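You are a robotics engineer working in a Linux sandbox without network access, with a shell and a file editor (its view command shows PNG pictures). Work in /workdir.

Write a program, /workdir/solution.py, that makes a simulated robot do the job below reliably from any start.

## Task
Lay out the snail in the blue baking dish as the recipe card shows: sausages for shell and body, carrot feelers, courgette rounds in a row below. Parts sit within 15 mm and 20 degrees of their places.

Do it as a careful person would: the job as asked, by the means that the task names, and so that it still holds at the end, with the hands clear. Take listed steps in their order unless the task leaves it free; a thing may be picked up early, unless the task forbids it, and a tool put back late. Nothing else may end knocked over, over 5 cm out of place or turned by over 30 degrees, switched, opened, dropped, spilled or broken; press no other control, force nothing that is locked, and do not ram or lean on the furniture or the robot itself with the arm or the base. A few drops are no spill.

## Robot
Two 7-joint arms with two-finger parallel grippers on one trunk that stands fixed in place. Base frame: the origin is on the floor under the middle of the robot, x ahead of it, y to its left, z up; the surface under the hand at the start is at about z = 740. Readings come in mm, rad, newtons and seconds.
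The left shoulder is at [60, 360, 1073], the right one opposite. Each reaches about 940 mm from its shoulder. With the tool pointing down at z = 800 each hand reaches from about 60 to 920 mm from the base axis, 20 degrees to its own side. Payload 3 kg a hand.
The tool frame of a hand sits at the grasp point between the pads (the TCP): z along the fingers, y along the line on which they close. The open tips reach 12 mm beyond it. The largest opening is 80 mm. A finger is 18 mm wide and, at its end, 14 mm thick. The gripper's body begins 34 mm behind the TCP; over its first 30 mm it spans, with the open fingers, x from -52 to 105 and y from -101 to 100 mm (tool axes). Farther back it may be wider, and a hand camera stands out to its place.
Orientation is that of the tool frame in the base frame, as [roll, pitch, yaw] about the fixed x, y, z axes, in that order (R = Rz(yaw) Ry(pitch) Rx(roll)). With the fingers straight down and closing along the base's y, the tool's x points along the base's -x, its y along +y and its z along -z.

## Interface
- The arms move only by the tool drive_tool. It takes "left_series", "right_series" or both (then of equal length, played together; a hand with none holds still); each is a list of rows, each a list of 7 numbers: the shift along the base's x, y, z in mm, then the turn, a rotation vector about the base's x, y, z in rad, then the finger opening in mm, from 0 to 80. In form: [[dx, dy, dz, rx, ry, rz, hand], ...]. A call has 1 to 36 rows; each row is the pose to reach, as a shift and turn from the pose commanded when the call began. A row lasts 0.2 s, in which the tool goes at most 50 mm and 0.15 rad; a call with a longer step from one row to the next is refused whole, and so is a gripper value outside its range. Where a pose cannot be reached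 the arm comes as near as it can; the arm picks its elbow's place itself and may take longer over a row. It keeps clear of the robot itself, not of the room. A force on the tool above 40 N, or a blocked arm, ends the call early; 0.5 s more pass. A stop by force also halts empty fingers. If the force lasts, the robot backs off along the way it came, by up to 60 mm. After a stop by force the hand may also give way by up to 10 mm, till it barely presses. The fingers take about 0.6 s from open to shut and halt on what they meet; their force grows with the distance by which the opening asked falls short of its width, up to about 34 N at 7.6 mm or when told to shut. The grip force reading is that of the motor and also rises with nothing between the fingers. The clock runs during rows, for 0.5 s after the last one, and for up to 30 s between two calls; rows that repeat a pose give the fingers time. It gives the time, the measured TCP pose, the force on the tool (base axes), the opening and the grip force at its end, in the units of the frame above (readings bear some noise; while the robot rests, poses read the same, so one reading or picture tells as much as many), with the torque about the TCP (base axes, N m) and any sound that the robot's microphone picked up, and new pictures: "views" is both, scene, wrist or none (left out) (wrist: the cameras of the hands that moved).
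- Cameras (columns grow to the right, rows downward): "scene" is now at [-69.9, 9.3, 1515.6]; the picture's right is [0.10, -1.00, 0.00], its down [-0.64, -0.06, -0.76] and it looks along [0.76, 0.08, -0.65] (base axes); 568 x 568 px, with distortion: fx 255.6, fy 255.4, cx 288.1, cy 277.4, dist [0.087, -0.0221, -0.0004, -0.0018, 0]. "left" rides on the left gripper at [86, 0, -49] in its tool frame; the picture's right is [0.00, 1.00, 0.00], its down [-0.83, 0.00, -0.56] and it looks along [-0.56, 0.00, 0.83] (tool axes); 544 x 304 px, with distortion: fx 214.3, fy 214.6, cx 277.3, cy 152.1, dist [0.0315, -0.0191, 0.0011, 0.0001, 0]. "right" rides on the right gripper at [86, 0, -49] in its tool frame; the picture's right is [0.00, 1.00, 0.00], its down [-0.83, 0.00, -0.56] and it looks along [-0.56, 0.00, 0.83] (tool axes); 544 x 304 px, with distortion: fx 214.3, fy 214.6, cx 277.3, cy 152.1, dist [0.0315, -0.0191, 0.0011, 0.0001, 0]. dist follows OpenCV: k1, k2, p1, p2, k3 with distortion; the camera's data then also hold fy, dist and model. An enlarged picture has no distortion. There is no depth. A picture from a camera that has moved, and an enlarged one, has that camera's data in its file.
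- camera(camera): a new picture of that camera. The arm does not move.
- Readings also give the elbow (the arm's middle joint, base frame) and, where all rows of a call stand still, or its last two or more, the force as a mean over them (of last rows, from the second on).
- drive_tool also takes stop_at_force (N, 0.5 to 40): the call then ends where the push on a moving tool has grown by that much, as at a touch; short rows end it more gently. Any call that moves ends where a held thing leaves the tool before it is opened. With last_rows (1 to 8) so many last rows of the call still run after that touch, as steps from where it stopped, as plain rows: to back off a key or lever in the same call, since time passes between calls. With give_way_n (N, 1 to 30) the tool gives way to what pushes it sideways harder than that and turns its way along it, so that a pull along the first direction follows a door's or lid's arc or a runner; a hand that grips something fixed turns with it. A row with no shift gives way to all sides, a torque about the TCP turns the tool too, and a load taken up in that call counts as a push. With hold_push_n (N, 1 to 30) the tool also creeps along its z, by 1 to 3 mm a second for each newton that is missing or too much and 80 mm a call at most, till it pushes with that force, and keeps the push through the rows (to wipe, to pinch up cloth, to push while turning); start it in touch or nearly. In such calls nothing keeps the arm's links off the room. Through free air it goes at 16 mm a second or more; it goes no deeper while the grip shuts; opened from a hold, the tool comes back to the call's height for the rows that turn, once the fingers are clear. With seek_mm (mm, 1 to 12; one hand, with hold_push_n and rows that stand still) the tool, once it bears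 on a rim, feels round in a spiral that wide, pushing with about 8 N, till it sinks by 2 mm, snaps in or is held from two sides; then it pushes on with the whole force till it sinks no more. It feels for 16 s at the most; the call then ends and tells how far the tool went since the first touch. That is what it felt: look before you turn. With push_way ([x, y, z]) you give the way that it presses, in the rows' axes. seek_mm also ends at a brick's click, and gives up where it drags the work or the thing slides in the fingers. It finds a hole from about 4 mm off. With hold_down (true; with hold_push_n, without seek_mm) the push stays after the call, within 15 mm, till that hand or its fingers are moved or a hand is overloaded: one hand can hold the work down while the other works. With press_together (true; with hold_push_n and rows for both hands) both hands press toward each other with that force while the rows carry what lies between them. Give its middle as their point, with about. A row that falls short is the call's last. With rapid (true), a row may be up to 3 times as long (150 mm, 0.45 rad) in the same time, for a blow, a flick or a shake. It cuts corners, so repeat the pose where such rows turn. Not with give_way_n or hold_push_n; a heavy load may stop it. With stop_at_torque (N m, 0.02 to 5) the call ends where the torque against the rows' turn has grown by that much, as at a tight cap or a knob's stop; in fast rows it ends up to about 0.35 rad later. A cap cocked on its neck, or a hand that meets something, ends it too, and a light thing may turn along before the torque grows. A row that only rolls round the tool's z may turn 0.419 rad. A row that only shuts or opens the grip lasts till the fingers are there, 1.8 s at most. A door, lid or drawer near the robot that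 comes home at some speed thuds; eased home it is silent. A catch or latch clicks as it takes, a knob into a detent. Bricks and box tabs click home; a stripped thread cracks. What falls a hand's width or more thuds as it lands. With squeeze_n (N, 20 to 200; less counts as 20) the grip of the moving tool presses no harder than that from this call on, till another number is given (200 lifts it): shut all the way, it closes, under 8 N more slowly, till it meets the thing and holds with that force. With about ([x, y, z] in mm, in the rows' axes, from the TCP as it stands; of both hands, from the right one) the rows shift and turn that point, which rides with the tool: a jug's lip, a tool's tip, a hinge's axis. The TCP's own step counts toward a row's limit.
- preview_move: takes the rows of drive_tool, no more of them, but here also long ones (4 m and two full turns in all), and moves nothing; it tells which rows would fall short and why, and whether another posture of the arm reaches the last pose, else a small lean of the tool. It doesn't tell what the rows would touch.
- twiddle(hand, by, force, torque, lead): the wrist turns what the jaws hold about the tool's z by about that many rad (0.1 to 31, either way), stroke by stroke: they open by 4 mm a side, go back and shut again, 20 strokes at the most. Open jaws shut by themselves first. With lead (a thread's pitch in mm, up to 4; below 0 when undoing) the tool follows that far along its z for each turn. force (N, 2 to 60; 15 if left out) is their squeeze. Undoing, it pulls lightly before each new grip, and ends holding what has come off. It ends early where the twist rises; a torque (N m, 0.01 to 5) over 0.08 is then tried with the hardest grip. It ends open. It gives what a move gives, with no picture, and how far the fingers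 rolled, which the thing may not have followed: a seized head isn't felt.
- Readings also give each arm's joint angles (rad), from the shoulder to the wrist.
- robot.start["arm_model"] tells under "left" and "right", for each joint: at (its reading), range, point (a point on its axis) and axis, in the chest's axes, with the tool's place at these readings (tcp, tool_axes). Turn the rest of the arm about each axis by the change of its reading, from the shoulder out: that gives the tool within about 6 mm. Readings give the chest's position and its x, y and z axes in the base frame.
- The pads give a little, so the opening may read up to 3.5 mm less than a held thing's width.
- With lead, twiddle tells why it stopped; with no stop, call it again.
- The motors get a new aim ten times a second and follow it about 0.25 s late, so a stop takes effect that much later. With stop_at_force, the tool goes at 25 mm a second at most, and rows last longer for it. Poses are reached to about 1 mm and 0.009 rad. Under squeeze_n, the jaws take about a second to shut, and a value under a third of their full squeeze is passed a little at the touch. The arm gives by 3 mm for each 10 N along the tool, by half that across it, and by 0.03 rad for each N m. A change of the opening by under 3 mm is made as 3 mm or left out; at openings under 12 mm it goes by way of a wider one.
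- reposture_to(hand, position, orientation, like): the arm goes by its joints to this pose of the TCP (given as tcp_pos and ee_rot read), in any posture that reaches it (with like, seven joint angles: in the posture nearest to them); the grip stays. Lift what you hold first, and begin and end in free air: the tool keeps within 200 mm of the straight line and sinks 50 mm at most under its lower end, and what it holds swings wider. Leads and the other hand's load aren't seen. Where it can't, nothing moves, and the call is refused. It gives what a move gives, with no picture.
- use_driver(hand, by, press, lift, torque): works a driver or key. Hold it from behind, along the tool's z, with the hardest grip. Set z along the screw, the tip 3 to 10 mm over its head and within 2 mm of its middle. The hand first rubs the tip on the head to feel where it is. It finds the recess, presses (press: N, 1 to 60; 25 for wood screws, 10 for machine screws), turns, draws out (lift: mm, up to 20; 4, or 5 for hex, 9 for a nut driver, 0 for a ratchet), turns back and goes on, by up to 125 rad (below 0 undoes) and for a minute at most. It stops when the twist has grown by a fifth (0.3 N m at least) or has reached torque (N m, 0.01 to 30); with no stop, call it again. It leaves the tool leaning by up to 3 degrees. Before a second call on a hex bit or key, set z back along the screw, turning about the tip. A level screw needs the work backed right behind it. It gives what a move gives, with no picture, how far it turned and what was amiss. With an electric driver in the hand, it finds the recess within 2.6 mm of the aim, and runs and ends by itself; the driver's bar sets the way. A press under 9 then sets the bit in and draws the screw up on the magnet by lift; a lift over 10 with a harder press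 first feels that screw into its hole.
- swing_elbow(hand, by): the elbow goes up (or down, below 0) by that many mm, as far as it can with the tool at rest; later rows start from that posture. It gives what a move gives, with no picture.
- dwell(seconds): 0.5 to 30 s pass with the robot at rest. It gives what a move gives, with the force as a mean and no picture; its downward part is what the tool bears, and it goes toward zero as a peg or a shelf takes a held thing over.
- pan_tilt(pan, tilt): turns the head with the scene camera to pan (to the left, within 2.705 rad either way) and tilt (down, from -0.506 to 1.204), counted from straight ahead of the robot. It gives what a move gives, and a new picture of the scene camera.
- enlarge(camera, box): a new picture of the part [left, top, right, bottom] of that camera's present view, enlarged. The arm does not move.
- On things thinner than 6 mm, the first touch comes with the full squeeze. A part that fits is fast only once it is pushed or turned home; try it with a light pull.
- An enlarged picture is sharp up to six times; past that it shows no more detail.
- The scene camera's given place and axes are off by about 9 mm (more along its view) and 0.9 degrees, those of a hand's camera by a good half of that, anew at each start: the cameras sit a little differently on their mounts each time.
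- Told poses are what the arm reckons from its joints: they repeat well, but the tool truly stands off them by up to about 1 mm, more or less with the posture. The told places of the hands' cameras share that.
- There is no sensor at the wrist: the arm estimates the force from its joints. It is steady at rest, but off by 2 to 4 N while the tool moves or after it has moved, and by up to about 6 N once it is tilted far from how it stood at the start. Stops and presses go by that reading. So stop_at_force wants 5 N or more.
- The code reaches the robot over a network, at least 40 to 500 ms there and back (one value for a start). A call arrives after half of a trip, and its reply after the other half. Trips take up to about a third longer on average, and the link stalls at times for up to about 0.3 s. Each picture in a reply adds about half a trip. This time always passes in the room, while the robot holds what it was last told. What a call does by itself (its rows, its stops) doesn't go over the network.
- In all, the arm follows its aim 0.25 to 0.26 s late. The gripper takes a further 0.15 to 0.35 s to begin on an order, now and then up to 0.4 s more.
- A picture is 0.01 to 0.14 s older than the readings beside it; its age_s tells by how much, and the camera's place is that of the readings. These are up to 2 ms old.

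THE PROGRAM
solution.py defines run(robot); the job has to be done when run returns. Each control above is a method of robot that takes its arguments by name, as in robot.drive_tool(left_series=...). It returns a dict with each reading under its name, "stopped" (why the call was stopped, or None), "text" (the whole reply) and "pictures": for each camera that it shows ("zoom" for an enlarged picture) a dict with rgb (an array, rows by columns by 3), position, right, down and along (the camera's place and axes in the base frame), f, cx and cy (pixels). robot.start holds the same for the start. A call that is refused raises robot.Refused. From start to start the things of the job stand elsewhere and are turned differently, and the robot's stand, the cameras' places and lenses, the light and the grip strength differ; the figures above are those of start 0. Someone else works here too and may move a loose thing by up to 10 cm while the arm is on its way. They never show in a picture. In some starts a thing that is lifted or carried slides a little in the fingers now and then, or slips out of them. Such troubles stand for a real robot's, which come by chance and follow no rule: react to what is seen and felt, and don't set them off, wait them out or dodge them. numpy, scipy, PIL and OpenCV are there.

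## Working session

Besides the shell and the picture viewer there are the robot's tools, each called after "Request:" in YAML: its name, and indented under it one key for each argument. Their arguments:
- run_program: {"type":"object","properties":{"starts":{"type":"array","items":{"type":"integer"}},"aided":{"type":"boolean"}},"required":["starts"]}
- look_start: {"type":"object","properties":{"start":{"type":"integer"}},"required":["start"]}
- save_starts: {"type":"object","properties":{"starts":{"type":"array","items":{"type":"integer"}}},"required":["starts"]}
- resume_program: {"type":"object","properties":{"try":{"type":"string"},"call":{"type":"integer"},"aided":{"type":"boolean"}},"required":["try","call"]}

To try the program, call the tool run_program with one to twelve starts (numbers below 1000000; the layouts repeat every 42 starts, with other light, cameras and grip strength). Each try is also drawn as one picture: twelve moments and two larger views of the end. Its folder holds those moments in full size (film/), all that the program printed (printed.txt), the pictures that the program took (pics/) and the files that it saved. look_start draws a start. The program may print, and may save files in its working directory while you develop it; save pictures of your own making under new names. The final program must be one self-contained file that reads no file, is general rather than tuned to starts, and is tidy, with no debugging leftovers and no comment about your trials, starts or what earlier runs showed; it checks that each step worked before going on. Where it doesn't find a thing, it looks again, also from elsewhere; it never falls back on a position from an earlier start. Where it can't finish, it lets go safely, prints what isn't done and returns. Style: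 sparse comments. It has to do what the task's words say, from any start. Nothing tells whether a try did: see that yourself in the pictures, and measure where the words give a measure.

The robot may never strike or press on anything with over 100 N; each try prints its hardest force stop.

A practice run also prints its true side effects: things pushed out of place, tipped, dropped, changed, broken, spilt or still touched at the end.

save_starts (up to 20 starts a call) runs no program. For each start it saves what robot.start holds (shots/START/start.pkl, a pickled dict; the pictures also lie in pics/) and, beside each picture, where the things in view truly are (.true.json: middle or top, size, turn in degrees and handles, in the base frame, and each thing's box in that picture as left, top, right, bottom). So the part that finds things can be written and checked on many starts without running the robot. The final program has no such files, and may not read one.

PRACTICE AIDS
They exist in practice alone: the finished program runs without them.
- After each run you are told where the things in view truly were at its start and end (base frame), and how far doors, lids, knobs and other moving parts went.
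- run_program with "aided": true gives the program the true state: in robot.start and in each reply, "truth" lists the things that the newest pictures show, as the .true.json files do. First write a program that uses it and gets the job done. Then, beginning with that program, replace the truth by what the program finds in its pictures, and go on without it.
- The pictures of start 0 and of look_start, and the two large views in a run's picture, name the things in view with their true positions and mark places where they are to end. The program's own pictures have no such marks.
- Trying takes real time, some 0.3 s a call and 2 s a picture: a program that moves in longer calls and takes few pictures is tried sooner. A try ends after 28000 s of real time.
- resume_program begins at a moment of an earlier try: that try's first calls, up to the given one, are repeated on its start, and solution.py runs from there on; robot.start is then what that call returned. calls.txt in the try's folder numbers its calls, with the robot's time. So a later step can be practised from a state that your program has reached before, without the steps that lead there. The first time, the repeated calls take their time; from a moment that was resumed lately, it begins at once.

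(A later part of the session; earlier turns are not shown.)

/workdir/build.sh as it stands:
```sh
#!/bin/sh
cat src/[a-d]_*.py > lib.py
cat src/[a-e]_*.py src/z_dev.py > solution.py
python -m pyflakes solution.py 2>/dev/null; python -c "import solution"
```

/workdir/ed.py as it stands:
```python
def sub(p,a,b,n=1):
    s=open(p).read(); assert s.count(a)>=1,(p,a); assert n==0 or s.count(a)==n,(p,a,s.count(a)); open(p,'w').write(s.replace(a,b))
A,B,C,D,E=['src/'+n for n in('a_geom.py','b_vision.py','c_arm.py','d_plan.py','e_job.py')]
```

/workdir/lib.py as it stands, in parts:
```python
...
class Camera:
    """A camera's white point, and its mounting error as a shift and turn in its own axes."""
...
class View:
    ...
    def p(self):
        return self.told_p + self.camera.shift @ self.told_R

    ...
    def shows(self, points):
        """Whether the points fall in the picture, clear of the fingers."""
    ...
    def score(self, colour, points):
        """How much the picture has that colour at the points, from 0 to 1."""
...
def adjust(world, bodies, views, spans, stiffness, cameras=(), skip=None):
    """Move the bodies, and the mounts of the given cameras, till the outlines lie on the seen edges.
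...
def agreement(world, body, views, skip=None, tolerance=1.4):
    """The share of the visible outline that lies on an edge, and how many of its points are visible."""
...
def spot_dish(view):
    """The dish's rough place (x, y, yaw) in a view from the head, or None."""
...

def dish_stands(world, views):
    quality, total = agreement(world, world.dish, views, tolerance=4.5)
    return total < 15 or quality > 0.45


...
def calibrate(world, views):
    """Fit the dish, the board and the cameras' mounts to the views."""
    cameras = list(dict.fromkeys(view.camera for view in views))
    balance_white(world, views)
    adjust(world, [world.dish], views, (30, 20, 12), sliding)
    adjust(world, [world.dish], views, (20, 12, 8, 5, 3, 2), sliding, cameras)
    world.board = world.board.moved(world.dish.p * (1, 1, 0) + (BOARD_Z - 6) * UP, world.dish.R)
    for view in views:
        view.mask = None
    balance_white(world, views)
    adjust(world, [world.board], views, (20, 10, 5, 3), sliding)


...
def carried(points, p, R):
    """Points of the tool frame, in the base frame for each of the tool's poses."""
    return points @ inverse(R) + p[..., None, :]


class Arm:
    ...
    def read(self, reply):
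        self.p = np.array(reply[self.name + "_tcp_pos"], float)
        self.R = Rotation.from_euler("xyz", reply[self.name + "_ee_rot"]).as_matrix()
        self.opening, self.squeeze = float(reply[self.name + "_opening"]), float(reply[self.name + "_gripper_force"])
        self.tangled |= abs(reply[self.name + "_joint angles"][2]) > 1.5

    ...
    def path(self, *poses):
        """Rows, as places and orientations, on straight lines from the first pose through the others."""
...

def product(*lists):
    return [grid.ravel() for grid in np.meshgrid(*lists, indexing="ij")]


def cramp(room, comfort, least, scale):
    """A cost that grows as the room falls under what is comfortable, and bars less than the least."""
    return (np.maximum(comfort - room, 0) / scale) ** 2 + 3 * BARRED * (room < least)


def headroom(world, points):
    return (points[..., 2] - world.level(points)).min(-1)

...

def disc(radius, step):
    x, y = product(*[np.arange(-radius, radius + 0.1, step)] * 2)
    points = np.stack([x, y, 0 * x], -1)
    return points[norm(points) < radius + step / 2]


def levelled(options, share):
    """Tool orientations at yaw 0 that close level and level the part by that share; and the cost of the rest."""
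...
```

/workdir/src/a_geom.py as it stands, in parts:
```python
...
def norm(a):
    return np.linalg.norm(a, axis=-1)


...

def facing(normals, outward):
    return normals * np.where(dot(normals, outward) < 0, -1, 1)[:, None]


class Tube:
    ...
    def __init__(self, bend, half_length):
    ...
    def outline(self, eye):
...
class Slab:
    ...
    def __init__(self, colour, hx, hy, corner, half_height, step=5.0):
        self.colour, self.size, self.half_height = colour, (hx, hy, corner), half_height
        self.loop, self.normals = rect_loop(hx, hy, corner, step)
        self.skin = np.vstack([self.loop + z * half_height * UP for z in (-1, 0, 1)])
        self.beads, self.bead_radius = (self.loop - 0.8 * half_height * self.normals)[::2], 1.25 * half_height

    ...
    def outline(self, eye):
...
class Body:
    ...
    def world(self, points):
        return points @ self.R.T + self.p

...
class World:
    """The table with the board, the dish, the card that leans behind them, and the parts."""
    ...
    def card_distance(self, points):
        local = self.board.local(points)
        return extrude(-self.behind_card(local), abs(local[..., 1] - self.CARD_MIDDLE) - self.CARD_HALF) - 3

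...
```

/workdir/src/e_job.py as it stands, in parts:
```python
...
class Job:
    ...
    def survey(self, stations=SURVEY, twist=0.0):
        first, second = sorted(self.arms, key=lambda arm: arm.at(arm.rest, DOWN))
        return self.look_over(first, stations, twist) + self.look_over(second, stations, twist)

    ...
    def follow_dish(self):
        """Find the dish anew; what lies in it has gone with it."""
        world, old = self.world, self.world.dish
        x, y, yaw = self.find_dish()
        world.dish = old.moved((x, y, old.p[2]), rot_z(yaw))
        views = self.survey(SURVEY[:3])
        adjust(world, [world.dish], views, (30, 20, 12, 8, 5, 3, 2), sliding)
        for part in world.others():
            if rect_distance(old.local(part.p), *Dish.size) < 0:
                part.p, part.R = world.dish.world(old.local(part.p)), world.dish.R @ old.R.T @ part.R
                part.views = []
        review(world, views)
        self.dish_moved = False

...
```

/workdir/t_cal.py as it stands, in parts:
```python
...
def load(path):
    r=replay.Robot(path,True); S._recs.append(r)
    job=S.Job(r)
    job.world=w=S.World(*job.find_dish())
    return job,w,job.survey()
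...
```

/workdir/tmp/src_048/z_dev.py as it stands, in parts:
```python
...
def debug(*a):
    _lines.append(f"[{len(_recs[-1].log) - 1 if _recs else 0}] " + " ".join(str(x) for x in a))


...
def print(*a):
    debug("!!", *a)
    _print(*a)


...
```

View /workdir/tmp/b.png

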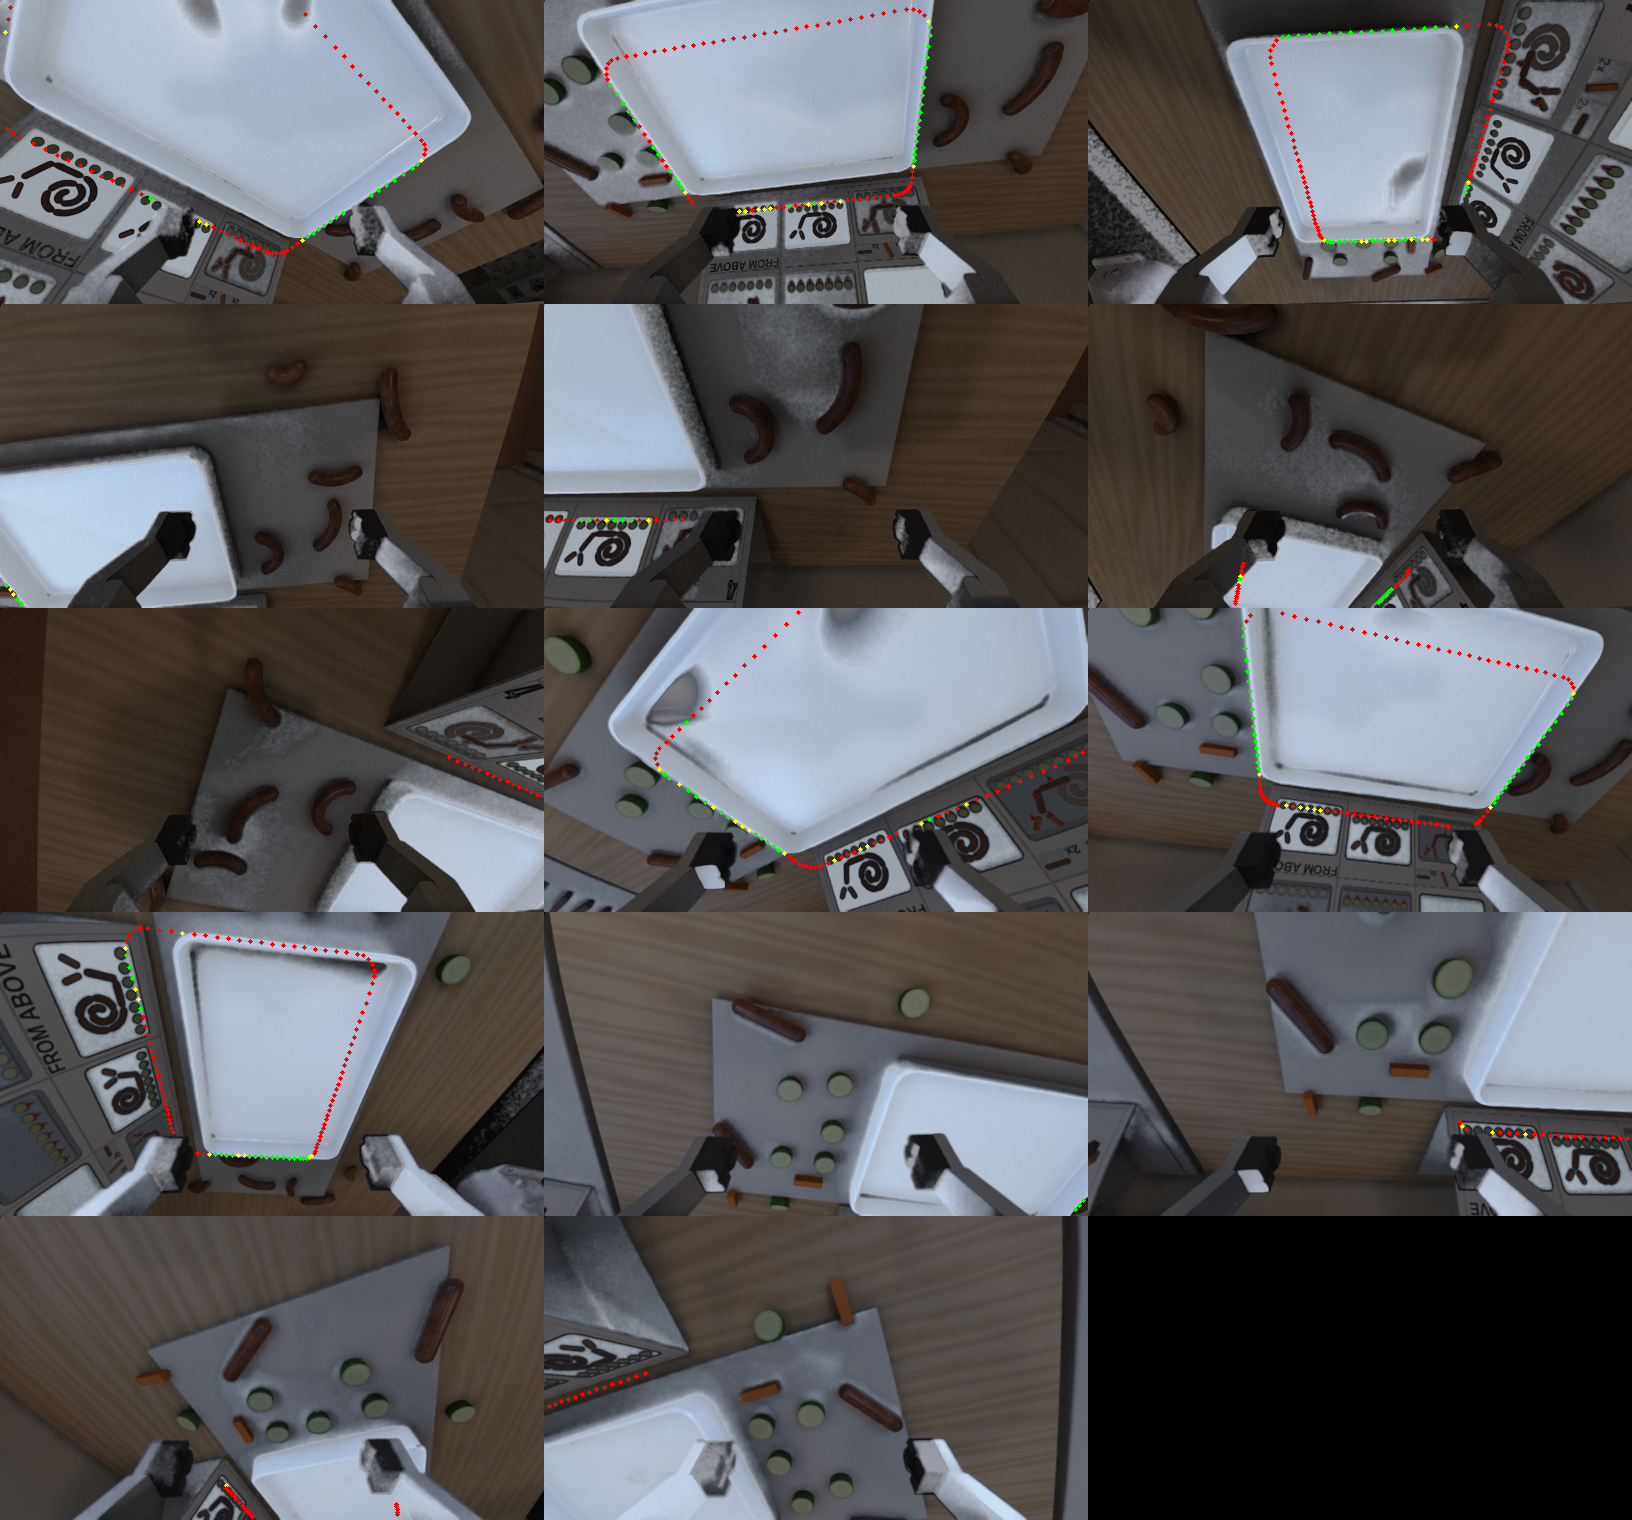

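```bash
cd /workdir; export OMP_NUM_THREADS=1; cat > t_spot.py <<'E'
import glob,json,re,numpy as np,solution as S,cv2,os
from PIL import Image
np.set_printoptions(suppress=True,precision=1,linewidth=200)
seen={}
for d in sorted(glob.glob('runs/*_start*'))[::-1]:
    n=int(d.split('start')[1])
    if n in seen or not os.path.exists(d+'/debug.txt'): continue
    m=re.search(r'DISH (\S+) (\S+)',open(d+'/debug.txt').read())
    fs=sorted(glob.glob(d+'/pics/*_scene.png'))
    if not m or len(fs)<2: continue
    j=json.load(open(fs[1][:-3]+'json')); j['rgb']=np.array(Image.open(fs[1]).convert('RGB'))
    try: pl=S.spot_dish(S.View(j,S.Camera()))
    except Exception as e: print(d,e,j.keys()); break
    t=np.array([float(m[1]),float(m[2])])
    if n==191: t[0]=670
    seen[n]=(np.array(pl[:2])-t,np.degrees(pl[2])) if pl else None
for n,v in sorted(seen.items(),key=lambda kv:-np.linalg.norm(kv[1][0]) if kv[1] else -999)[:20]: print(n,v)
a=np.array([v[0] for v in seen.values() if v]); print(len(a),a.mean(0),a.std(0))
E
python t_spot.py
```

```text
191 (array([50.6,  1.1]), np.float64(0.8069294095039415))
178 (array([44.9, 18.3]), np.float64(0.0))
30 (array([ 39.8, -13.1]), np.float64(0.0))
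51 (array([41.5,  5.7]), np.float64(0.0))
72 (array([40.9, -1.4]), np.float64(0.0))
53 (array([37.6, -8.1]), np.float64(0.0))
52 (array([31. , 19.2]), np.float64(0.0))
58 (array([-36.3,  -2.4]), np.float64(0.0))
11 (array([35.6,  0.7]), np.float64(1.060911774635313))
57 (array([14. , 32.6]), np.float64(0.0))
19 (array([28.9, 16.3]), np.float64(0.0))
5 (array([32.2,  5.7]), np.float64(0.0))
146 (array([31.3,  8.4]), np.float64(-1.5911407470703436))
153 (array([29.9, 10.7]), np.float64(0.6986944079399113))
132 (array([ 1.4, 31.6]), np.float64(0.0))
44 (array([28. , 13.9]), np.float64(-1.169143676757788))
28 (array([ 17. , -25.8]), np.float64(0.0))
14 (array([-30.4,   5.1]), np.float64(0.0))
129 (array([19.3, 22.3]), np.float64(-1.6602859497069928))
45 (array([27.4, 10. ]), np.float64(0.0))
101 [9.6 3.6] [17.2 11.2]
```

```bash
cd /workdir; export OMP_NUM_THREADS=1; cp -r src tmp/src_055; python - <<'E'
from ed import *
sub(B,'''def dish_stands(world, views):''','''def fit_dish(world, views):
    """From a rough place, shift the dish to where the views show the most contrast across its rim, and fit it."""
    dish, shifts = world.dish, disc(120, 8)
    inner, outer = (dish.world(dish.shape.loop + way * dish.shape.normals) + shifts[:, None] for way in (-10, 10))
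    contrast = sum((view.score("blue", inner) - view.score("blue", outer)) * view.shows(inner) * view.shows(outer)
                   for view in views)
    dish.p = dish.p + shifts[contrast.sum(1).argmax()]
    adjust(world, [dish], views, (20, 12), sliding)


def dish_stands(world, views):''')
sub(B,'''    adjust(world, [world.dish], views, (30, 20, 12), sliding)
    adjust(world, [world.dish], views, (20,''','''    fit_dish(world, views)
    adjust(world, [world.dish], views, (20,''')
sub(E,'''        adjust(world, [world.dish], views, (30, 20, 12, 8, 5, 3, 2), sliding)
''','''        fit_dish(world, views)
        adjust(world, [world.dish], views, (8, 5, 3, 2), sliding)
''')
sub(D,'''def disc(radius, step):
    x, y = product(*[np.arange(-radius, radius + 0.1, step)] * 2)
    points = np.stack([x, y, 0 * x], -1)
    return points[norm(points) < radius + step / 2]


''','')
sub(D,'''def product(*lists):
    return [grid.ravel() for grid in np.meshgrid(*lists, indexing="ij")]


''','')
sub(A,'''def facing(normals, outward):''','''def product(*lists):
    return [grid.ravel() for grid in np.meshgrid(*lists, indexing="ij")]


def disc(radius, step):
    x, y = product(*[np.arange(-radius, radius + 0.1, step)] * 2)
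    points = np.stack([x, y, 0 * x], -1)
    return points[norm(points) < radius + step / 2]


def facing(normals, outward):''')
E
./build.sh; python t_cal.py runs/055_start191/log.pkl
cat > t_cal2.py <<'E'
import sys,glob,os,re,time,pickle, numpy as np, solution as S, rl, cv2
np.set_printoptions(suppress=True,precision=1,linewidth=200)
def survey_views(path):
    L=pickle.load(open(path,'rb')); out=[]; cams={'left':S.Camera(),'right':S.Camera()}; place=None
    for n,kw,rep in L[1:]:
        for k,c in rep['pictures'].items():
            c['rgb']=cv2.imdecode(c['rgb'],cv2.IMREAD_COLOR)
            if k=='scene': place=place or S.spot_dish(S.View(c,S.Camera()))
            elif k in cams: out.append(S.View(c,cams[k],(np.array(rep[k+'_tcp_pos']),S.Rotation.from_euler('xyz',rep[k+'_ee_rot']).as_matrix(),rep[k+'_opening'])))
        if len(out)==14: break
    return place,out,cams
if __name__=='__main__':
  seen=set(); rng=np.random.default_rng(1)
  for d in sorted(glob.glob('runs/*_start*'))[::-1]:
    n=int(d.split('start')[1])
    if n in seen or not os.path.exists(d+'/log.pkl') or int(d[5:8])<20 or 49<=int(d[5:8])<=54: continue
    try: place,views,cams=survey_views(d+'/log.pkl')
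    except Exception as e: print(d,e); continue
    if not place or len(views)<14: continue
    seen.add(n)
    if len(seen)%2!=int(sys.argv[1]): continue
    res=[]
    for k in range(3):
        for c in cams.values(): c.__init__()
        for v in views: v.scores={}
        a=rng.uniform(0,6.28); off=(k>0)*np.array([65*np.cos(a),65*np.sin(a),rng.choice([-.06,.06])])
        w=S.World(*(np.array(place)+off)); t=time.time(); S.calibrate(w,views)
        res.append(np.r_[w.dish.p[:2],np.degrees(w.dish.yaw),w.board.p[:2]-w.dish.p[:2],100*S.agreement(w,w.dish,views)[0]])
    res=np.array(res); print(d,res[0],'spread',np.ptp(res,axis=0),'BAD' if np.ptp(res,axis=0)[:5].max()>1.5 else '',round(time.time()-t,1),flush=True)
E
python t_cal2.py 0 > tmp/c0.txt & python t_cal2.py 1 > tmp/c1.txt; wait; cat tmp/c0.txt tmp/c1.txt | wc -l;  grep -h BAD tmp/c0.txt tmp/c1.txt; head -20 tmp/c0.txt
```

```text
[720.594  21.839 789.5  ] 0.014083575027017405
[670.16   19.428 789.495] 0.0006176676874258484 [670.865  17.647 746.   ] (np.float64(0.8730295096630778), 652)
[0.006 0.    0.022] [ 4.263  5.334 -9.85 ] [-0.006  0.002  0.006]
[-0.034  0.     0.078] [ 1.125 -1.632 -2.894] [-0.008  0.004  0.013]
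[np.float64(0.87), np.float64(0.91), np.float64(0.85), np.float64(0.87), np.float64(0.95), np.float64(0.92), np.float64(0.0), np.float64(0.9), np.float64(0.93), np.float64(0.78), np.float64(1.0), np.float64(0.99), np.float64(0.99), np.float64(0.0)]
94
runs/055_start199 [670.1  70.5   0.    0.3  -1.6  93. ] spread [0.1 0.1 0.  0.  0.  0.7]  1.1
runs/055_start194 [720.7  70.5   0.1   0.3  -1.9  89.1] spread [0.  0.  0.  0.1 0.  0.4]  0.8
runs/055_start188 [671.1 -31.    0.    0.4  -1.4  84.6] spread [0.1 0.1 0.  0.1 0.  0.6]  0.9
runs/055_start152 [718.8  69.    0.    0.7  -1.4  82.1] spread [0.1 0.  0.  0.1 0.1 0.9]  0.8
runs/048_start168 [669.8  68.4   0.    0.3  -1.6  81.5] spread [0.1 0.  0.  0.1 0.1 2.7]  0.8
runs/048_start154 [669.5 -30.   -0.    0.3  -1.2  96.4] spread [0.  0.  0.  0.  0.  0.2]  0.8
runs/048_start151 [670.4 -28.8   0.4   0.4  -2.2  92.5] spread [0.  0.  0.  0.  0.1 0.2]  0.8
runs/048_start149 [670.2  20.8   0.2  -0.1  -1.6  89.3] spread [0.  0.1 0.  0.  0.1 0.6]  0.8
runs/047_start144 [719.7 119.2   0.    0.2  -1.2  92.6] spread [0.  0.  0.  0.  0.2 0.1]  0.8
runs/047_start138 [670.3 -31.1  -0.    0.4  -1.3  82.2] spread [0.1 0.3 0.  0.1 0.3 0.3]  0.8
runs/047_start134 [670.1 169.7   0.1   0.5  -1.   92. ] spread [0.  0.1 0.  0.  0.2 0.7]  0.8
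runs/047_start132 [670.8 -29.7   0.    0.1  -1.4  96.3] spread [0.  0.  0.  0.  0.1 0.1]  0.9
runs/047_start129 [670.6 119.2  -0.    0.3  -1.   89.8] spread [0.  0.  0.  0.  0.  0.3]  0.8
runs/047_start127 [720.8 118.9   0.1   0.3  -1.5  81.4] spread [0.  0.1 0.  0.1 0.4 0.6]  0.8
runs/046_start72 [721.6  21.    0.1   0.6  -1.1  90.5] spread [0.  0.1 0.  0.  0.1 0.4]  0.8
runs/046_start63 [720.4  20.5   0.1   0.6  -1.5  76.7] spread [0.1 0.1 0.  0.1 0.3 0.7]  1.1
runs/046_start59 [719.9  19.5   0.    0.1  -1.7  91.8] spread [0.  0.  0.  0.  0.3 1.2]  1.0
runs/046_start57 [670.5  69.3   0.2   0.4  -1.6  93.2] spread [0.  0.  0.  0.  0.  0.1]  0.9
runs/046_start53 [720.6  70.6  -0.    0.6  -1.7  81.4] spread [0.  0.1 0.  0.  0.  0.5]  0.8
runs/046_start115 [671.1  71.4   0.1  -0.   -1.8  95.4] spread [0.1 0.1 0.  0.1 0.2 0.3]  0.9
```

```bash
cd /workdir; export OMP_NUM_THREADS=1; cat > t_clear.py <<'E'
import numpy as np, solution as S, rl, pickle
start=pickle.load(open('runs/055_start191/log.pkl','rb'))[0][2]
class R: start=start
for dx,dy in [(0,0),(60,0),(80,0),(0,45),(0,-45),(60,40),(60,-40),(-50,0)]:
  out=[]
  for x in (670,720):
    for y in (-30,70,170):
        true=S.World(x,y,0); w=S.World(x+dx,y+dy,0); job=S.Job(R()); job.world=w; m=[]
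        for arm in job.arms:
            arm.p=arm.aim_p=arm.rest; arm.R=arm.aim_R=S.DOWN
            def follow(places,frames,look=False,arm=arm):
                m.append(true.card_distance(S.carried(arm.outline(),places,frames)).min()); arm.p=arm.aim_p=places[-1]; arm.R=arm.aim_R=frames[-1]
            arm.follow=follow
        job.survey(); out.append((int(min(m)),int(np.argmin(m))))
  print(dx,dy,out)
E
python t_clear.py; grep -n -E "inspection|survey|turn over|!!" runs/055_start194/debug.txt runs/055_start152/debug.txt; cat runs/055_start152/debug.txt
```

```text
0 0 [(146, 7), (139, 7), (134, 7), (146, 7), (139, 7), (134, 7)]
60 0 [(94, 7), (89, 7), (88, 7), (94, 7), (90, 7), (88, 7)]
80 0 [(78, 7), (75, 7), (76, 7), (78, 7), (75, 7), (75, 7)]
0 45 [(142, 14), (150, 14), (147, 14), (142, 14), (150, 14), (148, 14)]
0 -45 [(135, 7), (131, 7), (122, 7), (136, 7), (131, 7), (123, 7)]
60 40 [(90, 14), (97, 14), (105, 14), (90, 14), (97, 14), (104, 14)]
60 -40 [(84, 7), (76, 7), (68, 7), (84, 7), (76, 7), (69, 7)]
-50 0 [(192, 7), (183, 7), (176, 7), (191, 7), (183, 7), (177, 7)]
runs/055_start194/debug.txt:1:[19]    survey: tight [510.8 358.8 749. ] pale 0.30
runs/055_start194/debug.txt:2:[19]    survey: long [897.7 427.  755.5] pale 0.17
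runs/055_start194/debug.txt:3:[19]    survey: short [507.5 162.4 749. ] pale 0.32
runs/055_start194/debug.txt:16:[108]    inspection: tight [744.4 -32.5 767. ] pale 0.50 grip 20.7
runs/055_start194/debug.txt:25:[143]    inspection: tight [754.2  94.8 767. ] pale 0.43 grip 20.7
runs/055_start194/debug.txt:26:[143]    inspection: long [739.2 -43.4 767. ] pale 0.16 grip 20.7
runs/055_start194/debug.txt:34:[175]    inspection: tight [754.7  94.7 767. ] pale 0.48 grip 20.7
runs/055_start194/debug.txt:35:[175]    inspection: short [744.5 -32.3 767. ] pale 0.53 grip 20.7
runs/055_start194/debug.txt:39:[189]    inspection: tight [754.7  94.3 767. ] pale 0.48 grip 20.7
runs/055_start194/debug.txt:40:[189]    inspection: short [717.   70.3 767. ] pale 0.48 grip 20.7
runs/055_start194/debug.txt:46:[226]    inspection: tight [754.7  94.8 767. ] pale 0.47 grip 20.8
runs/055_start194/debug.txt:47:[226]    inspection: short [716.9  70.6 767. ] pale 0.48 grip 20.8
runs/055_start194/debug.txt:49:[227] !! Not done: the tight sausage still has its pale side up.
runs/055_start194/debug.txt:50:[227] !! Not done: the short sausage still has its pale side up.
runs/055_start194/debug.txt:51:[227] !! The snail is laid out.
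runs/055_start152/debug.txt:1:[19]    survey: tight [510.3 357.4 749. ] pale 0.21
runs/055_start152/debug.txt:2:[19]    survey: long [896.6 425.  755.1] pale 0.21
runs/055_start152/debug.txt:3:[19]    survey: short [506.3 161.2 749. ] pale 0.27
runs/055_start152/debug.txt:19:[108]    inspection: tight [742.5 -34.8 767. ] pale 0.54 grip 22.0
runs/055_start152/debug.txt:28:[143]    inspection: tight [752.3  93.6 767. ] pale 0.44 grip 21.9
runs/055_start152/debug.txt:29:[143]    inspection: long [739.3 -44.  767. ] pale 0.13 grip 21.9
runs/055_start152/debug.txt:37:[175]    inspection: tight [752.5  93.6 767. ] pale 0.47 grip 21.8
runs/055_start152/debug.txt:38:[175]    inspection: short [742.3 -34.7 767. ] pale 0.47 grip 21.8
runs/055_start152/debug.txt:42:[189]    inspection: tight [752.5  93.4 767. ] pale 0.49 grip 21.8
runs/055_start152/debug.txt:43:[189]    inspection: short [713.1  69.4 767. ] pale 0.46 grip 21.8
runs/055_start152/debug.txt:53:[226]    inspection: tight [752.3  93.5 767. ] pale 0.49 grip 21.8
runs/055_start152/debug.txt:54:[226]    inspection: short [712.9  69.6 767. ] pale 0.48 grip 21.8
runs/055_start152/debug.txt:56:[227] !! Not done: the tight sausage still has its pale side up.
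runs/055_start152/debug.txt:57:[227] !! Not done: the short sausage still has its pale side up.
runs/055_start152/debug.txt:58:[227] !! The snail is laid out.
[19]    survey: tight [510.3 357.4 749. ] pale 0.21
[19]    survey: long [896.6 425.  755.1] pale 0.21
[19]    survey: short [506.3 161.2 749. ] pale 0.27
[19]   right takes round [ 712.  -156.8  759. ] tilt 0 cost 1.1 direct True lean 14
[27]   right takes round [ 593.7 -200.1  759. ] tilt 0 cost 0.6 direct True lean 7
[35]   right takes round [ 779.7 -162.1  759. ] tilt 0 cost 0.7 direct True lean 7
[42]   right takes round [ 490.1 -179.8  747. ] tilt 0 cost 0.5 direct True lean 0
[49]   right takes round [ 784.3 -246.1  759. ] tilt 0 cost 0.6 direct True lean 7
[56]   right takes round [ 679.7 -358.4  759. ] tilt 0 cost 0.6 direct True lean 7
[63]   right takes round [ 745.3 -372.6  753.5] tilt 26 cost 3.1 direct False lean 15
[66]    relay costs [2.  2.1 2.1 2.1 2.2 2.2]
[70] ('round', -150, -95.3, 0) try 2
[70]   left takes round [699.5  28.7 765. ] tilt 0 cost 1.0 direct True lean 14
[75]    held 0.47 [-0.  -0.2 -0. ] [ 2.1 -0.  -0. ] 33.1
[75]    aim cost 1.7 shift [0.  0.  0.3]
[85]   left takes horseshoe [788.2 324.1 761. ] tilt 0 cost 0.4 direct True lean 0
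[90]    held 0.58 [ 0.4  0.  -0. ] [-0.   0.   2.1] 18.4
[93]   left takes tight [510.3 357.4 749. ] tilt 0 cost 0.4 direct True lean 7
[108]    inspection: tight [742.5 -34.8 767. ] pale 0.54 grip 22.0
[108] ('tight', -24.0, 34.8, -90) try 2
[108]   left takes tight [742.5 -34.8 767. ] tilt 0 cost 1.5 direct True lean 0
[112]    opening 45.7 for 51.7
[116]   left takes long [584.1 467.8 761. ] tilt 0 cost 2.5 direct True lean 0
[120]    aim cost 2.5 shift [ 2.  6. -0.]
[123]   left takes long [896.6 425.  755.1] tilt 56 cost 9.5 direct False lean 13
[126]    relay costs [2.8 2.8 2.9 3.1 3.1 3.2]
[130]    track long [740.2 -52.1 767. ] known True 7.0 0.07
[143]    inspection: tight [752.3  93.6 767. ] pale 0.44 grip 21.9
[143]    inspection: long [739.3 -44.  767. ] pale 0.13 grip 21.9
[143] ('long', -85.2, -27.5, 135) try 2
[143]   left takes long [739.3 -44.  767. ] tilt 0 cost 2.2 direct True lean 7
[148]    aim cost 2.0 shift [-4.  4. -0.]
[151]   left takes short [758.9 436.4 761. ] tilt 0 cost 1.9 direct True lean 0
[155]    aim cost 1.8 shift [ 2. -4. -0.]
[158]   right takes short [506.4 161.7 749. ] tilt 0 cost 0.4 direct True lean 0
[167]    track short [790.4  71.5 767. ] known True 3.0 0.01
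[175]    inspection: tight [752.5  93.6 767. ] pale 0.47 grip 21.8
[175]    inspection: short [742.3 -34.7 767. ] pale 0.47 grip 21.8
[175] ('short', -4.4, -0.5, -135) try 2
[175]   left takes short [742.3 -34.7 767. ] tilt 0 cost 2.2 direct True lean 0
[179]    aim cost 1.8 shift [-4. -4. -0.]
[189]    inspection: tight [752.5  93.4 767. ] pale 0.49 grip 21.8
[189]    inspection: short [713.1  69.4 767. ] pale 0.46 grip 21.8
[189]   right takes straight [ 569.1 -299.4  761. ] tilt 0 cost 0.1 direct True lean 0
[196]   right takes straight [ 822.4 -342.1  761. ] tilt 0 cost 0.0 direct True lean 0
[204]    track horseshoe [736.8 134.2 767. ] known True 2.7 0.00
[204]   right takes carrot [ 849.2 -250.8  758.5] tilt 0 cost 1.3 direct True lean 7
[211]   right takes carrot [ 897.  -224.5  755.2] tilt 21 cost 6.9 direct True lean 13
[214]    opening 11.9 for 17.1
[215]    aim cost 1.5 shift [ 0. -4.  0.]
[216]    set-down stop [ 0.1 -0.   2.6] 
[218]    track carrot [780.4 -71.7 764.5] known True 4.6 0.00
[226]    inspection: tight [752.3  93.5 767. ] pale 0.49 grip 21.8
[226]    inspection: short [712.9  69.6 767. ] pale 0.48 grip 21.8
[227] END ro:0/0 ro:2/0 ro:3/0 ro:3/0 ro:3/0 ro:2/0 ro:2/0 ho:1/0 ti:1/0 lo:6/1 lo:7/0 sh:3/1 sh:6/0 st:1/0 st:2/0 ca:0/1 ca:8/0 DISH 718.2621530670053 69.51222022546688 0.0033810098821556037
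[227] !! Not done: the tight sausage still has its pale side up.
[227] !! Not done: the short sausage still has its pale side up.
[227] !! The snail is laid out.
[227] real 1051 s, cpu 68 s
```

```bash
cd /workdir; export OMP_NUM_THREADS=1; cat rf.py; python rf.py 055_start152 150 184; sed -n 158,184p runs/055_start152/calls.txt | tr '\n' ';'; ls runs/049_start152 runs/05[0-4]_start152; for i in 49 50 51 52 53 54; do echo "--- $i"; head -c 900 runs/0${i}_start152/solution.py; head -c 700 runs/0${i}_start152/printed.txt; done
```

```text
import sys,pickle,numpy as np
np.set_printoptions(suppress=True,precision=1,linewidth=220)
L=pickle.load(open(f'runs/{sys.argv[1]}/log.pkl','rb'))
for i in range(int(sys.argv[2]),int(sys.argv[3])):
    n,kw,r=L[i]
    h='left' if 'left_series' in kw else 'right' if 'right_series' in kw else n
    print(i,h,len(kw.get(h+'_series',[])),*[f"| {a[0]} {np.array(r[a+'_tcp_pos'])} F{np.array(r[a+'_ft_force'])} o{r[a+'_opening']} g{r[a+'_gripper_force']}" for a in('left','right') if a+'_tcp_pos' in r],(r.get('stopped') or '')[:90], r.get('sound',''))
150 left 1 | l [683.  163.8 771.6] F[-0.6 -1.5  0.3] o23.4 g0.0 | r [ 589.7 -560.2 1010. ] F[-0.7  0.2  2. ] o50.0 g0.1  
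151 left 4 | l [685.9 167.3 843.4] F[ 0.  -1.3 -0.3] o23.4 g0.1 | r [ 589.8 -560.1 1010. ] F[-0.5  2.1  2.7] o50.0 g0.1  
152 left 15 | l [752.8 435.8 816.7] F[-0.8 -0.7  0.7] o33.5 g0.0 | r [ 589.8 -560.  1010.1] F[-0.2  1.   1.9] o50.0 g0.1  
153 left 3 | l [752.9 435.7 766.9] F[ 1.  -0.8  0.3] o33.5 g0.1 | r [ 589.8 -560.1 1010. ] F[0.3 1.  1.7] o50.0 g0.1  
154 left 1 | l [752.8 435.7 766.9] F[ 1.  -0.9  0.4] o16.9 g21.5 | r [ 589.7 -560.2 1010. ] F[0.2 0.9 1.7] o50.0 g0.2  
155 left 15 | l [789.8  64.  823.1] F[ 0.7 -0.9 -0.5] o16.6 g22.0 | r [ 589.7 -560.4 1010. ] F[-0.2  1.2  1.9] o50.0 g0.1  
156 left 3 | l [790.   64.6 772.7] F[ 1.1 -1.8  1.5] o16.6 g22.1 | r [ 589.8 -560.2 1010. ] F[-0.2  1.2  1.8] o50.0 g0.0  
157 left 1 | l [789.9  64.4 771.6] F[ 0.  -1.4  1.2] o23.8 g0.1 | r [ 589.8 -560.2 1010. ] F[-0.2  1.3  2. ] o50.0 g0.0  
158 left 4 | l [789.6  64.7 843.4] F[-0.7 -0.9 -0.4] o23.8 g0.1 | r [ 589.7 -560.2 1010. ] F[-0.1  1.8  1.9] o50.0 g0.1  
159 left 18 | l [ 589.8  560.2 1009.9] F[-0.5 -2.1  0.1] o23.8 g0.0 | r [ 590.  -559.9 1010. ] F[0.2 0.9 0.6] o50.0 g0.1  
160 right 25 | l [ 590.   560.1 1009.9] F[-1.1 -0.6  0.7] o23.8 g0.1 | r [495.7 171.  804.9] F[1.  2.3 1.8] o33.1 g0.0  
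161 right 3 | l [ 590.1  559.9 1009.8] F[-0.4 -0.5  1.2] o23.8 g0.0 | r [495.8 170.3 754.7] F[-0.9  0.9  1.9] o33.1 g0.0  
162 right 1 | l [ 590.1  560.  1009.8] F[-0.4 -0.6  1.1] o23.8 g0.1 | r [495.8 170.4 754.8] F[-0.8  0.7  1.7] o16.9 g21.5  
163 right 24 | l [ 590.   559.9 1009.8] F[ 0.  -0.4  1.1] o23.8 g0.0 | r [704.8  -6.1 822.9] F[0.5 0.9 0.8] o16.6 g22.1  
164 right 6 | l [ 590.1  559.9 1009.8] F[-0.1 -0.4  0.6] o23.8 g0.1 | r [751.6 -46.2 823. ] F[0.2 0.4 1.6] o16.6 g21.6  
165 right 3 | l [ 589.9  560.  1009.8] F[ 0.4 -1.7  0.9] o23.8 g0.1 | r [751.9 -46.4 772.8] F[-1.1 -0.3  4. ] o16.6 g21.6  
166 right 1 | l [ 590.   560.  1009.8] F[ 0.3 -1.7  0.8] o23.8 g0.0 | r [751.7 -46.2 771.7] F[-1.1 -0.3  1.7] o23.4 g0.0  
167 right 4 | l [ 590.   559.9 1009.7] F[-0.1 -2.   0.5] o23.8 g0.0 | r [751.9 -46.3 843.6] F[-0.5  0.1  1.4] o23.4 g0.1  
168 right 22 | l [ 590.2  559.9 1009.7] F[-0.1 -1.8 -0.7] o23.8 g0.1 | r [684.5  22.1 906.6] F[0.1 1.1 1.7] o23.4 g0.0  
169 right 9 | l [ 590.1  559.9 1009.8] F[ 0.  -0.6 -0.8] o23.8 g0.1 | r [659.   47.7 930.3] F[-0.6  0.6  0.9] o23.4 g0.1  
170 right 9 | l [ 589.9  559.9 1009.9] F[ 0.2 -1.  -0.4] o23.8 g0.1 | r [ 649.6    7.8 1000. ] F[0.  1.1 3.5] o23.4 g0.0  
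171 right 15 | l [ 590.2  559.9 1009.7] F[-0.9 -0.3 -0.9] o23.8 g0.1 | r [ 689.4  -62.6 1000.1] F[-0.6  1.8  1.8] o23.4 g0.0  
172 right 17 | l [ 590.   559.9 1009.9] F[-0.6 -0.4  0.3] o23.8 g0.0 | r [ 589.7 -560.  1009.7] F[-0.3 -0.3  1.1] o23.4 g0.1  
173 left 16 | l [659.4  87.5 929.5] F[-0.9 -1.  -0.3] o23.8 g0.1 | r [ 589.6 -559.8 1009.8] F[-0.2  0.5  1.8] o23.4 g0.0  
174 left 9 | l [649.3 127.9 999.7] F[-0.5 -1.8 -0.1] o23.8 g0.2 | r [ 589.8 -559.6 1009.8] F[-1.9 -0.2  1.7] o23.4 g0.1  
175 left 15 | l [689.4 197.9 999.9] F[-0.8 -1.   0.1] o23.8 g0.1 | r [ 589.8 -559.8 1009.8] F[-1.9  0.3  1.6] o23.4 g0.1  
176 left 10 | l [727.8 -22.4 822.7] F[-0.2 -0.5 -1.5] o33.5 g0.1 | r [ 589.5 -559.9 1009.9] F[-0.3 -0.4  1.3] o23.4 g0.0  
177 left 4 | l [729.  -23.  773.3] F[-1.6 -1.5  1.2] o33.5 g0.1 | r [ 589.6 -559.6 1010. ] F[-0.3  0.5  0.9] o23.4 g0.1  
178 left 1 | l [729.1 -22.9 773.3] F[-1.5 -1.4  1.4] o16.9 g22.4 | r [ 589.6 -559.6 1010. ] F[-0.3  0.4  0.8] o23.4 g0.0  
179 left 7 | l [700.6  82.3 823.3] F[-0.2 -2.1 -0.2] o16.6 g21.5 | r [ 590.  -559.4 1009.6] F[-1.   0.9  3. ] o23.4 g0.1  
180 left 3 | l [699.9  82.3 773.4] F[-1.4 -2.2  1.7] o16.6 g22.2 | r [ 589.8 -559.8 1009.7] F[-1.1  1.   3.1] o23.4 g0.2  
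181 left 1 | l [700.   82.6 771.1] F[-0.8 -1.8 -0.3] o23.4 g0.1 | r [ 589.8 -559.8 1009.7] F[-1.2  1.   3. ] o23.4 g0.1  
182 left 4 | l [700.8  82.5 843.5] F[ 0.1 -1.  -0.6] o23.4 g0.1 | r [ 589.8 -559.8 1009.7] F[-2.1 -0.4  0.2] o23.4 g0.1  
183 left 19 | l [659.5  87.2 930. ] F[-0.9 -2.  -1. ] o23.4 g0.1 | r [ 589.8 -559.9 1009.7] F[-0.6  0.1  1.3] o23.4 g0.0  
158 519.7 s drive_tool;159 524.9 s drive_tool;160 530.5 s drive_tool;161 533.5 s drive_tool;162 534.8 s drive_tool;163 540.2 s drive_tool;164 542.1 s drive_tool;165 545.1 s drive_tool;166 546.5 s drive_tool;167 547.9 s drive_tool;168 553.2 s drive_tool;169 555.7 s drive_tool;170 558.2 s drive_tool;171 562.1 s drive_tool;172 566.2 s drive_tool;173 570.2 s drive_tool;174 572.8 s drive_tool;175 576.5 s drive_tool;176 581.7 s drive_tool;177 585.0 s drive_tool;178 586.4 s drive_tool;179 588.5 s drive_tool;180 591.5 s drive_tool;181 592.8 s drive_tool;182 594.3 s drive_tool;183 599.2 s drive_tool;184 601.8 s drive_tool;runs/049_start152:
calls.txt
film
film.png
printed.txt
solution.py

runs/050_start152:
calls.txt
film
film.png
printed.txt
solution.py

runs/051_start152:
calls.txt
film
film.png
printed.txt
solution.py

runs/052_start152:
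calls.txt
film
film.png
pics
printed.txt
solution.py

runs/053_start152:
calls.txt
film
film.png
printed.txt
solution.py

runs/054_start152:
calls.txt
film
film.png
printed.txt
solution.py
--- 49
def run(robot):
    def grip(w, **k):
        r = robot.drive_tool(right_series=[[0, 0, 0, 0, 0, 0, w]], views="none", **k)
        return r
    for w in (22, 20.5, 19.7, 19.2, 18.7, 18.2, 17.7):
        r = grip(w, squeeze_n=20)
        r2 = robot.dwell(seconds=0.5)
        print(w, r["right_opening"], r["right_gripper_force"], r2["right_opening"], r2["right_gripper_force"], r2["right_ft_force"], r2["left_opening"], r2["right_tcp_pos"])
        if r2["right_gripper_force"] > 6:
            break
        grip(27, squeeze_n=20)
22 23.0 1.2 23.0 1.5 [-1.3, 3.9, 2.1] 15.8 [626.1, -14.2, 973.1]
20.5 20.9 1.8 20.9 2.0 [-2.6, 1.9, 3.1] 15.8 [625.7, -13.8, 973.2]
19.7 20.9 1.9 20.9 1.7 [-3.5, 2.8, 2.8] 15.8 [625.4, -13.9, 973.1]
19.2 19.8 1.0 19.8 1.1 [-3.5, 2.5, 0.7] 15.8 [624.9, -14.0, 974.1]
18.7 19.1 0.1 19.1 1.1 [-2.7, 2.2, 1.8] 15.8 [624.7, -13.8, 974.5]
18.2 19.1 1.9 19.1 1.8 [-3.5, 2.7, 4.2] 15.8 [624.6, -13.7, 974.3]
17.7 18.4 2.5 18.4 3.1 [-2.9, 2.5, 3.0] 15.8 [625.2, -13.4, 975.0]
--- 50
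def run(robot):
    robot.dwell(seconds=0.5)
--- 51
def run(robot):
    robot.dwell(seconds=0.5)
--- 52
def run(robot):
    robot.dwell(seconds=0.5)
--- 53
def run(robot):
    def grip(w, **k):
        r = robot.drive_tool(left_series=[[0, 0, 0, 0, 0, 0, w]], views="none", **k)
        r2 = robot.dwell(seconds=0.5)
        print(w, "|", r["left_opening"], r["left_gripper_force"], "|", r2["left_opening"], r2["left_gripper_force"])
        return r2
    for w in (18.5, 17.7, 17, 16.3, 15.6, 15, 14):
        r = grip(w, squeeze_n=20)
        robot.drive_tool(left_series=[[0, 0, 0, 0, 0, 0, 27]], views="none", squeeze_n=20)
    for w in (16.3, 17, 17.7, 18.8):
        grip(0, squeeze_n=20)
        grip(w, squeeze_n=20)
18.5 | 18.7 0.2 | 18.7 0.1
17.7 | 18.4 1.2 | 18.4 1.0
17 | 16.2 22.2 | 15.8 22.6
16.3 | 16.6 21.8 | 15.5 21.9
15.6 | 16.9 2.9 | 16.9 2.6
15 | 16.9 4.7 | 16.9 4.1
14 | 16.6 8.1 | 16.6 7.3
0 | 15.1 22.0 | 15.1 21.5
16.3 | 17.3 2.5 | 17.3 2.7
0 | 15.5 19.2 | 15.5 19.3
17 | 17.3 1.7 | 17.3 1.8
0 | 15.1 22.3 | 15.1 22.0
17.7 | 18.4 0.1 | 18.4 0.0
0 | 15.1 22.1 | 15.1 22.1
18.8 | 18.4 0.1 | 18.4 0.1
--- 54
def run(robot):
    for _ in range(2):
        r = robot.dwell(seconds=30)
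        print(r["left_opening"], r["left_gripper_force"])
15.8 22.3
15.8 22.1
```

```bash
cd /workdir; cat > solution.py <<'E'
def run(robot):
    r = robot.dwell(seconds=0.5)
    print(r["left_opening"], r["left_tcp_pos"])
E
```

```text
(no output)
```

Request:
resume_program:
  try: "055_start152"
  call: 177

```text
start 152: the program ran to its end; ended at 586 s after 1 calls; force stops 0; side effects: none; picture: runs/056_start152/film.png
truly, at the start (base frame, mm): tight curled sausage middle [512.0, 358.0, 749.0], turned 126.0 degrees; horseshoe sausage middle [790.0, 325.0, 761.0], turned 0.0 degrees; short curved sausage middle [508.0, 162.0, 749.0], turned 149.0 degrees; short curved sausage middle [760.0, 437.0, 761.0], turned 151.0 degrees; long curved sausage middle [899.0, 426.0, 755.0], turned -91.0 degrees; long curved sausage middle [586.0, 469.0, 761.0], turned -27.0 degrees; straight sausage middle [570.0, -300.0, 761.0], turned 26.0 degrees; straight sausage middle [823.0, -343.0, 761.0], turned 131.0 degrees; carrot stick middle [897.0, -226.0, 756.0], turned 141.0 degrees; carrot stick middle [850.0, -252.0, 758.0], turned -90.0 degrees; courgette round middle [780.0, -163.0, 759.0], turned -60.0 degrees; courgette round middle [785.0, -247.0, 759.0], turned -40.0 degrees; courgette round middle [713.0, -158.0, 759.0], turned -110.0 degrees; courgette round middle [746.0, -373.0, 754.0], turned 37.0 degrees; courgette round middle [491.0, -180.0, 747.0], turned 156.0 degrees; courgette round middle [680.0, -358.0, 759.0], turned -48.0 degrees
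truly, at the end (base frame, mm): tight curled sausage middle [754.0, 93.0, 767.0], turned 0.0 degrees; horseshoe sausage middle [738.0, 134.0, 767.0], turned 1.0 degrees; short curved sausage middle [743.0, -36.0, 767.0], turned -46.0 degrees; short curved sausage middle [793.0, 71.0, 767.0], turned -133.0 degrees; long curved sausage middle [687.0, 159.0, 767.0], turned 45.0 degrees; long curved sausage middle [785.0, 161.0, 767.0], turned -45.0 degrees; straight sausage middle [570.0, -300.0, 761.0], turned 26.0 degrees; straight sausage middle [823.0, -343.0, 761.0], turned 131.0 degrees; carrot stick middle [898.0, -226.0, 756.0], turned 141.0 degrees; carrot stick middle [850.0, -252.0, 758.0], turned -90.0 degrees; courgette round middle [627.0, 19.0, 765.0], turned 47.0 degrees; courgette round middle [626.0, 119.0, 765.0], turned 42.0 degrees; courgette round middle [624.0, -80.0, 765.0], turned -2.0 degrees; courgette round middle [625.0, 218.0, 765.0], turned 8.0 degrees; courgette round middle [623.0, 71.0, 765.0], turned 124.0 degrees; courgette round middle [626.0, 169.0, 765.0], turned -100.0 degrees
33.5 [728.9, -23.0, 773.6]
```

```bash
cd /workdir; cat > solution.py <<'E'
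def run(robot):
    def grip(w, **k):
        r = robot.drive_tool(left_series=[[0, 0, 0, 0, 0, 0, w]], views="none", **k)
        print(w, "|", r["left_opening"], r["left_gripper_force"], r["left_ft_force"], r["text"][-200:] if "sound" in r["text"] else "")
    grip(0, squeeze_n=20)
    grip(23.4, squeeze_n=20)
E
```

```text
(no output)
```

Request:
resume_program:
  try: "055_start152"
  call: 177

```text
start 152: the program ran to its end; ended at 588 s after 2 calls; force stops 0; side effects: none; picture: runs/057_start152/film.png
truly, at the start (base frame, mm): tight curled sausage middle [512.0, 358.0, 749.0], turned 126.0 degrees; horseshoe sausage middle [790.0, 325.0, 761.0], turned 0.0 degrees; short curved sausage middle [508.0, 162.0, 749.0], turned 149.0 degrees; short curved sausage middle [760.0, 437.0, 761.0], turned 151.0 degrees; long curved sausage middle [899.0, 426.0, 755.0], turned -91.0 degrees; long curved sausage middle [586.0, 469.0, 761.0], turned -27.0 degrees; straight sausage middle [570.0, -300.0, 761.0], turned 26.0 degrees; straight sausage middle [823.0, -343.0, 761.0], turned 131.0 degrees; carrot stick middle [897.0, -226.0, 756.0], turned 141.0 degrees; carrot stick middle [850.0, -252.0, 758.0], turned -90.0 degrees; courgette round middle [780.0, -163.0, 759.0], turned -60.0 degrees; courgette round middle [785.0, -247.0, 759.0], turned -40.0 degrees; courgette round middle [713.0, -158.0, 759.0], turned -110.0 degrees; courgette round middle [746.0, -373.0, 754.0], turned 37.0 degrees; courgette round middle [491.0, -180.0, 747.0], turned 156.0 degrees; courgette round middle [680.0, -358.0, 759.0], turned -48.0 degrees
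truly, at the end (base frame, mm): tight curled sausage middle [754.0, 93.0, 767.0], turned 0.0 degrees; horseshoe sausage middle [738.0, 134.0, 767.0], turned 1.0 degrees; short curved sausage middle [743.0, -36.0, 767.0], turned -44.0 degrees; short curved sausage middle [793.0, 71.0, 767.0], turned -133.0 degrees; long curved sausage middle [687.0, 159.0, 767.0], turned 45.0 degrees; long curved sausage middle [785.0, 161.0, 767.0], turned -45.0 degrees; straight sausage middle [570.0, -300.0, 761.0], turned 26.0 degrees; straight sausage middle [823.0, -343.0, 761.0], turned 131.0 degrees; carrot stick middle [898.0, -226.0, 756.0], turned 141.0 degrees; carrot stick middle [850.0, -252.0, 758.0], turned -90.0 degrees; courgette round middle [627.0, 19.0, 765.0], turned 47.0 degrees; courgette round middle [626.0, 119.0, 765.0], turned 42.0 degrees; courgette round middle [624.0, -80.0, 765.0], turned -2.0 degrees; courgette round middle [625.0, 218.0, 765.0], turned 8.0 degrees; courgette round middle [623.0, 71.0, 765.0], turned 124.0 degrees; courgette round middle [626.0, 169.0, 765.0], turned -100.0 degrees
0 | 16.9 22.1 [-1.5, -1.3, 1.4] 
23.4 | 23.8 0.0 [-1.6, -1.5, 1.2]
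```

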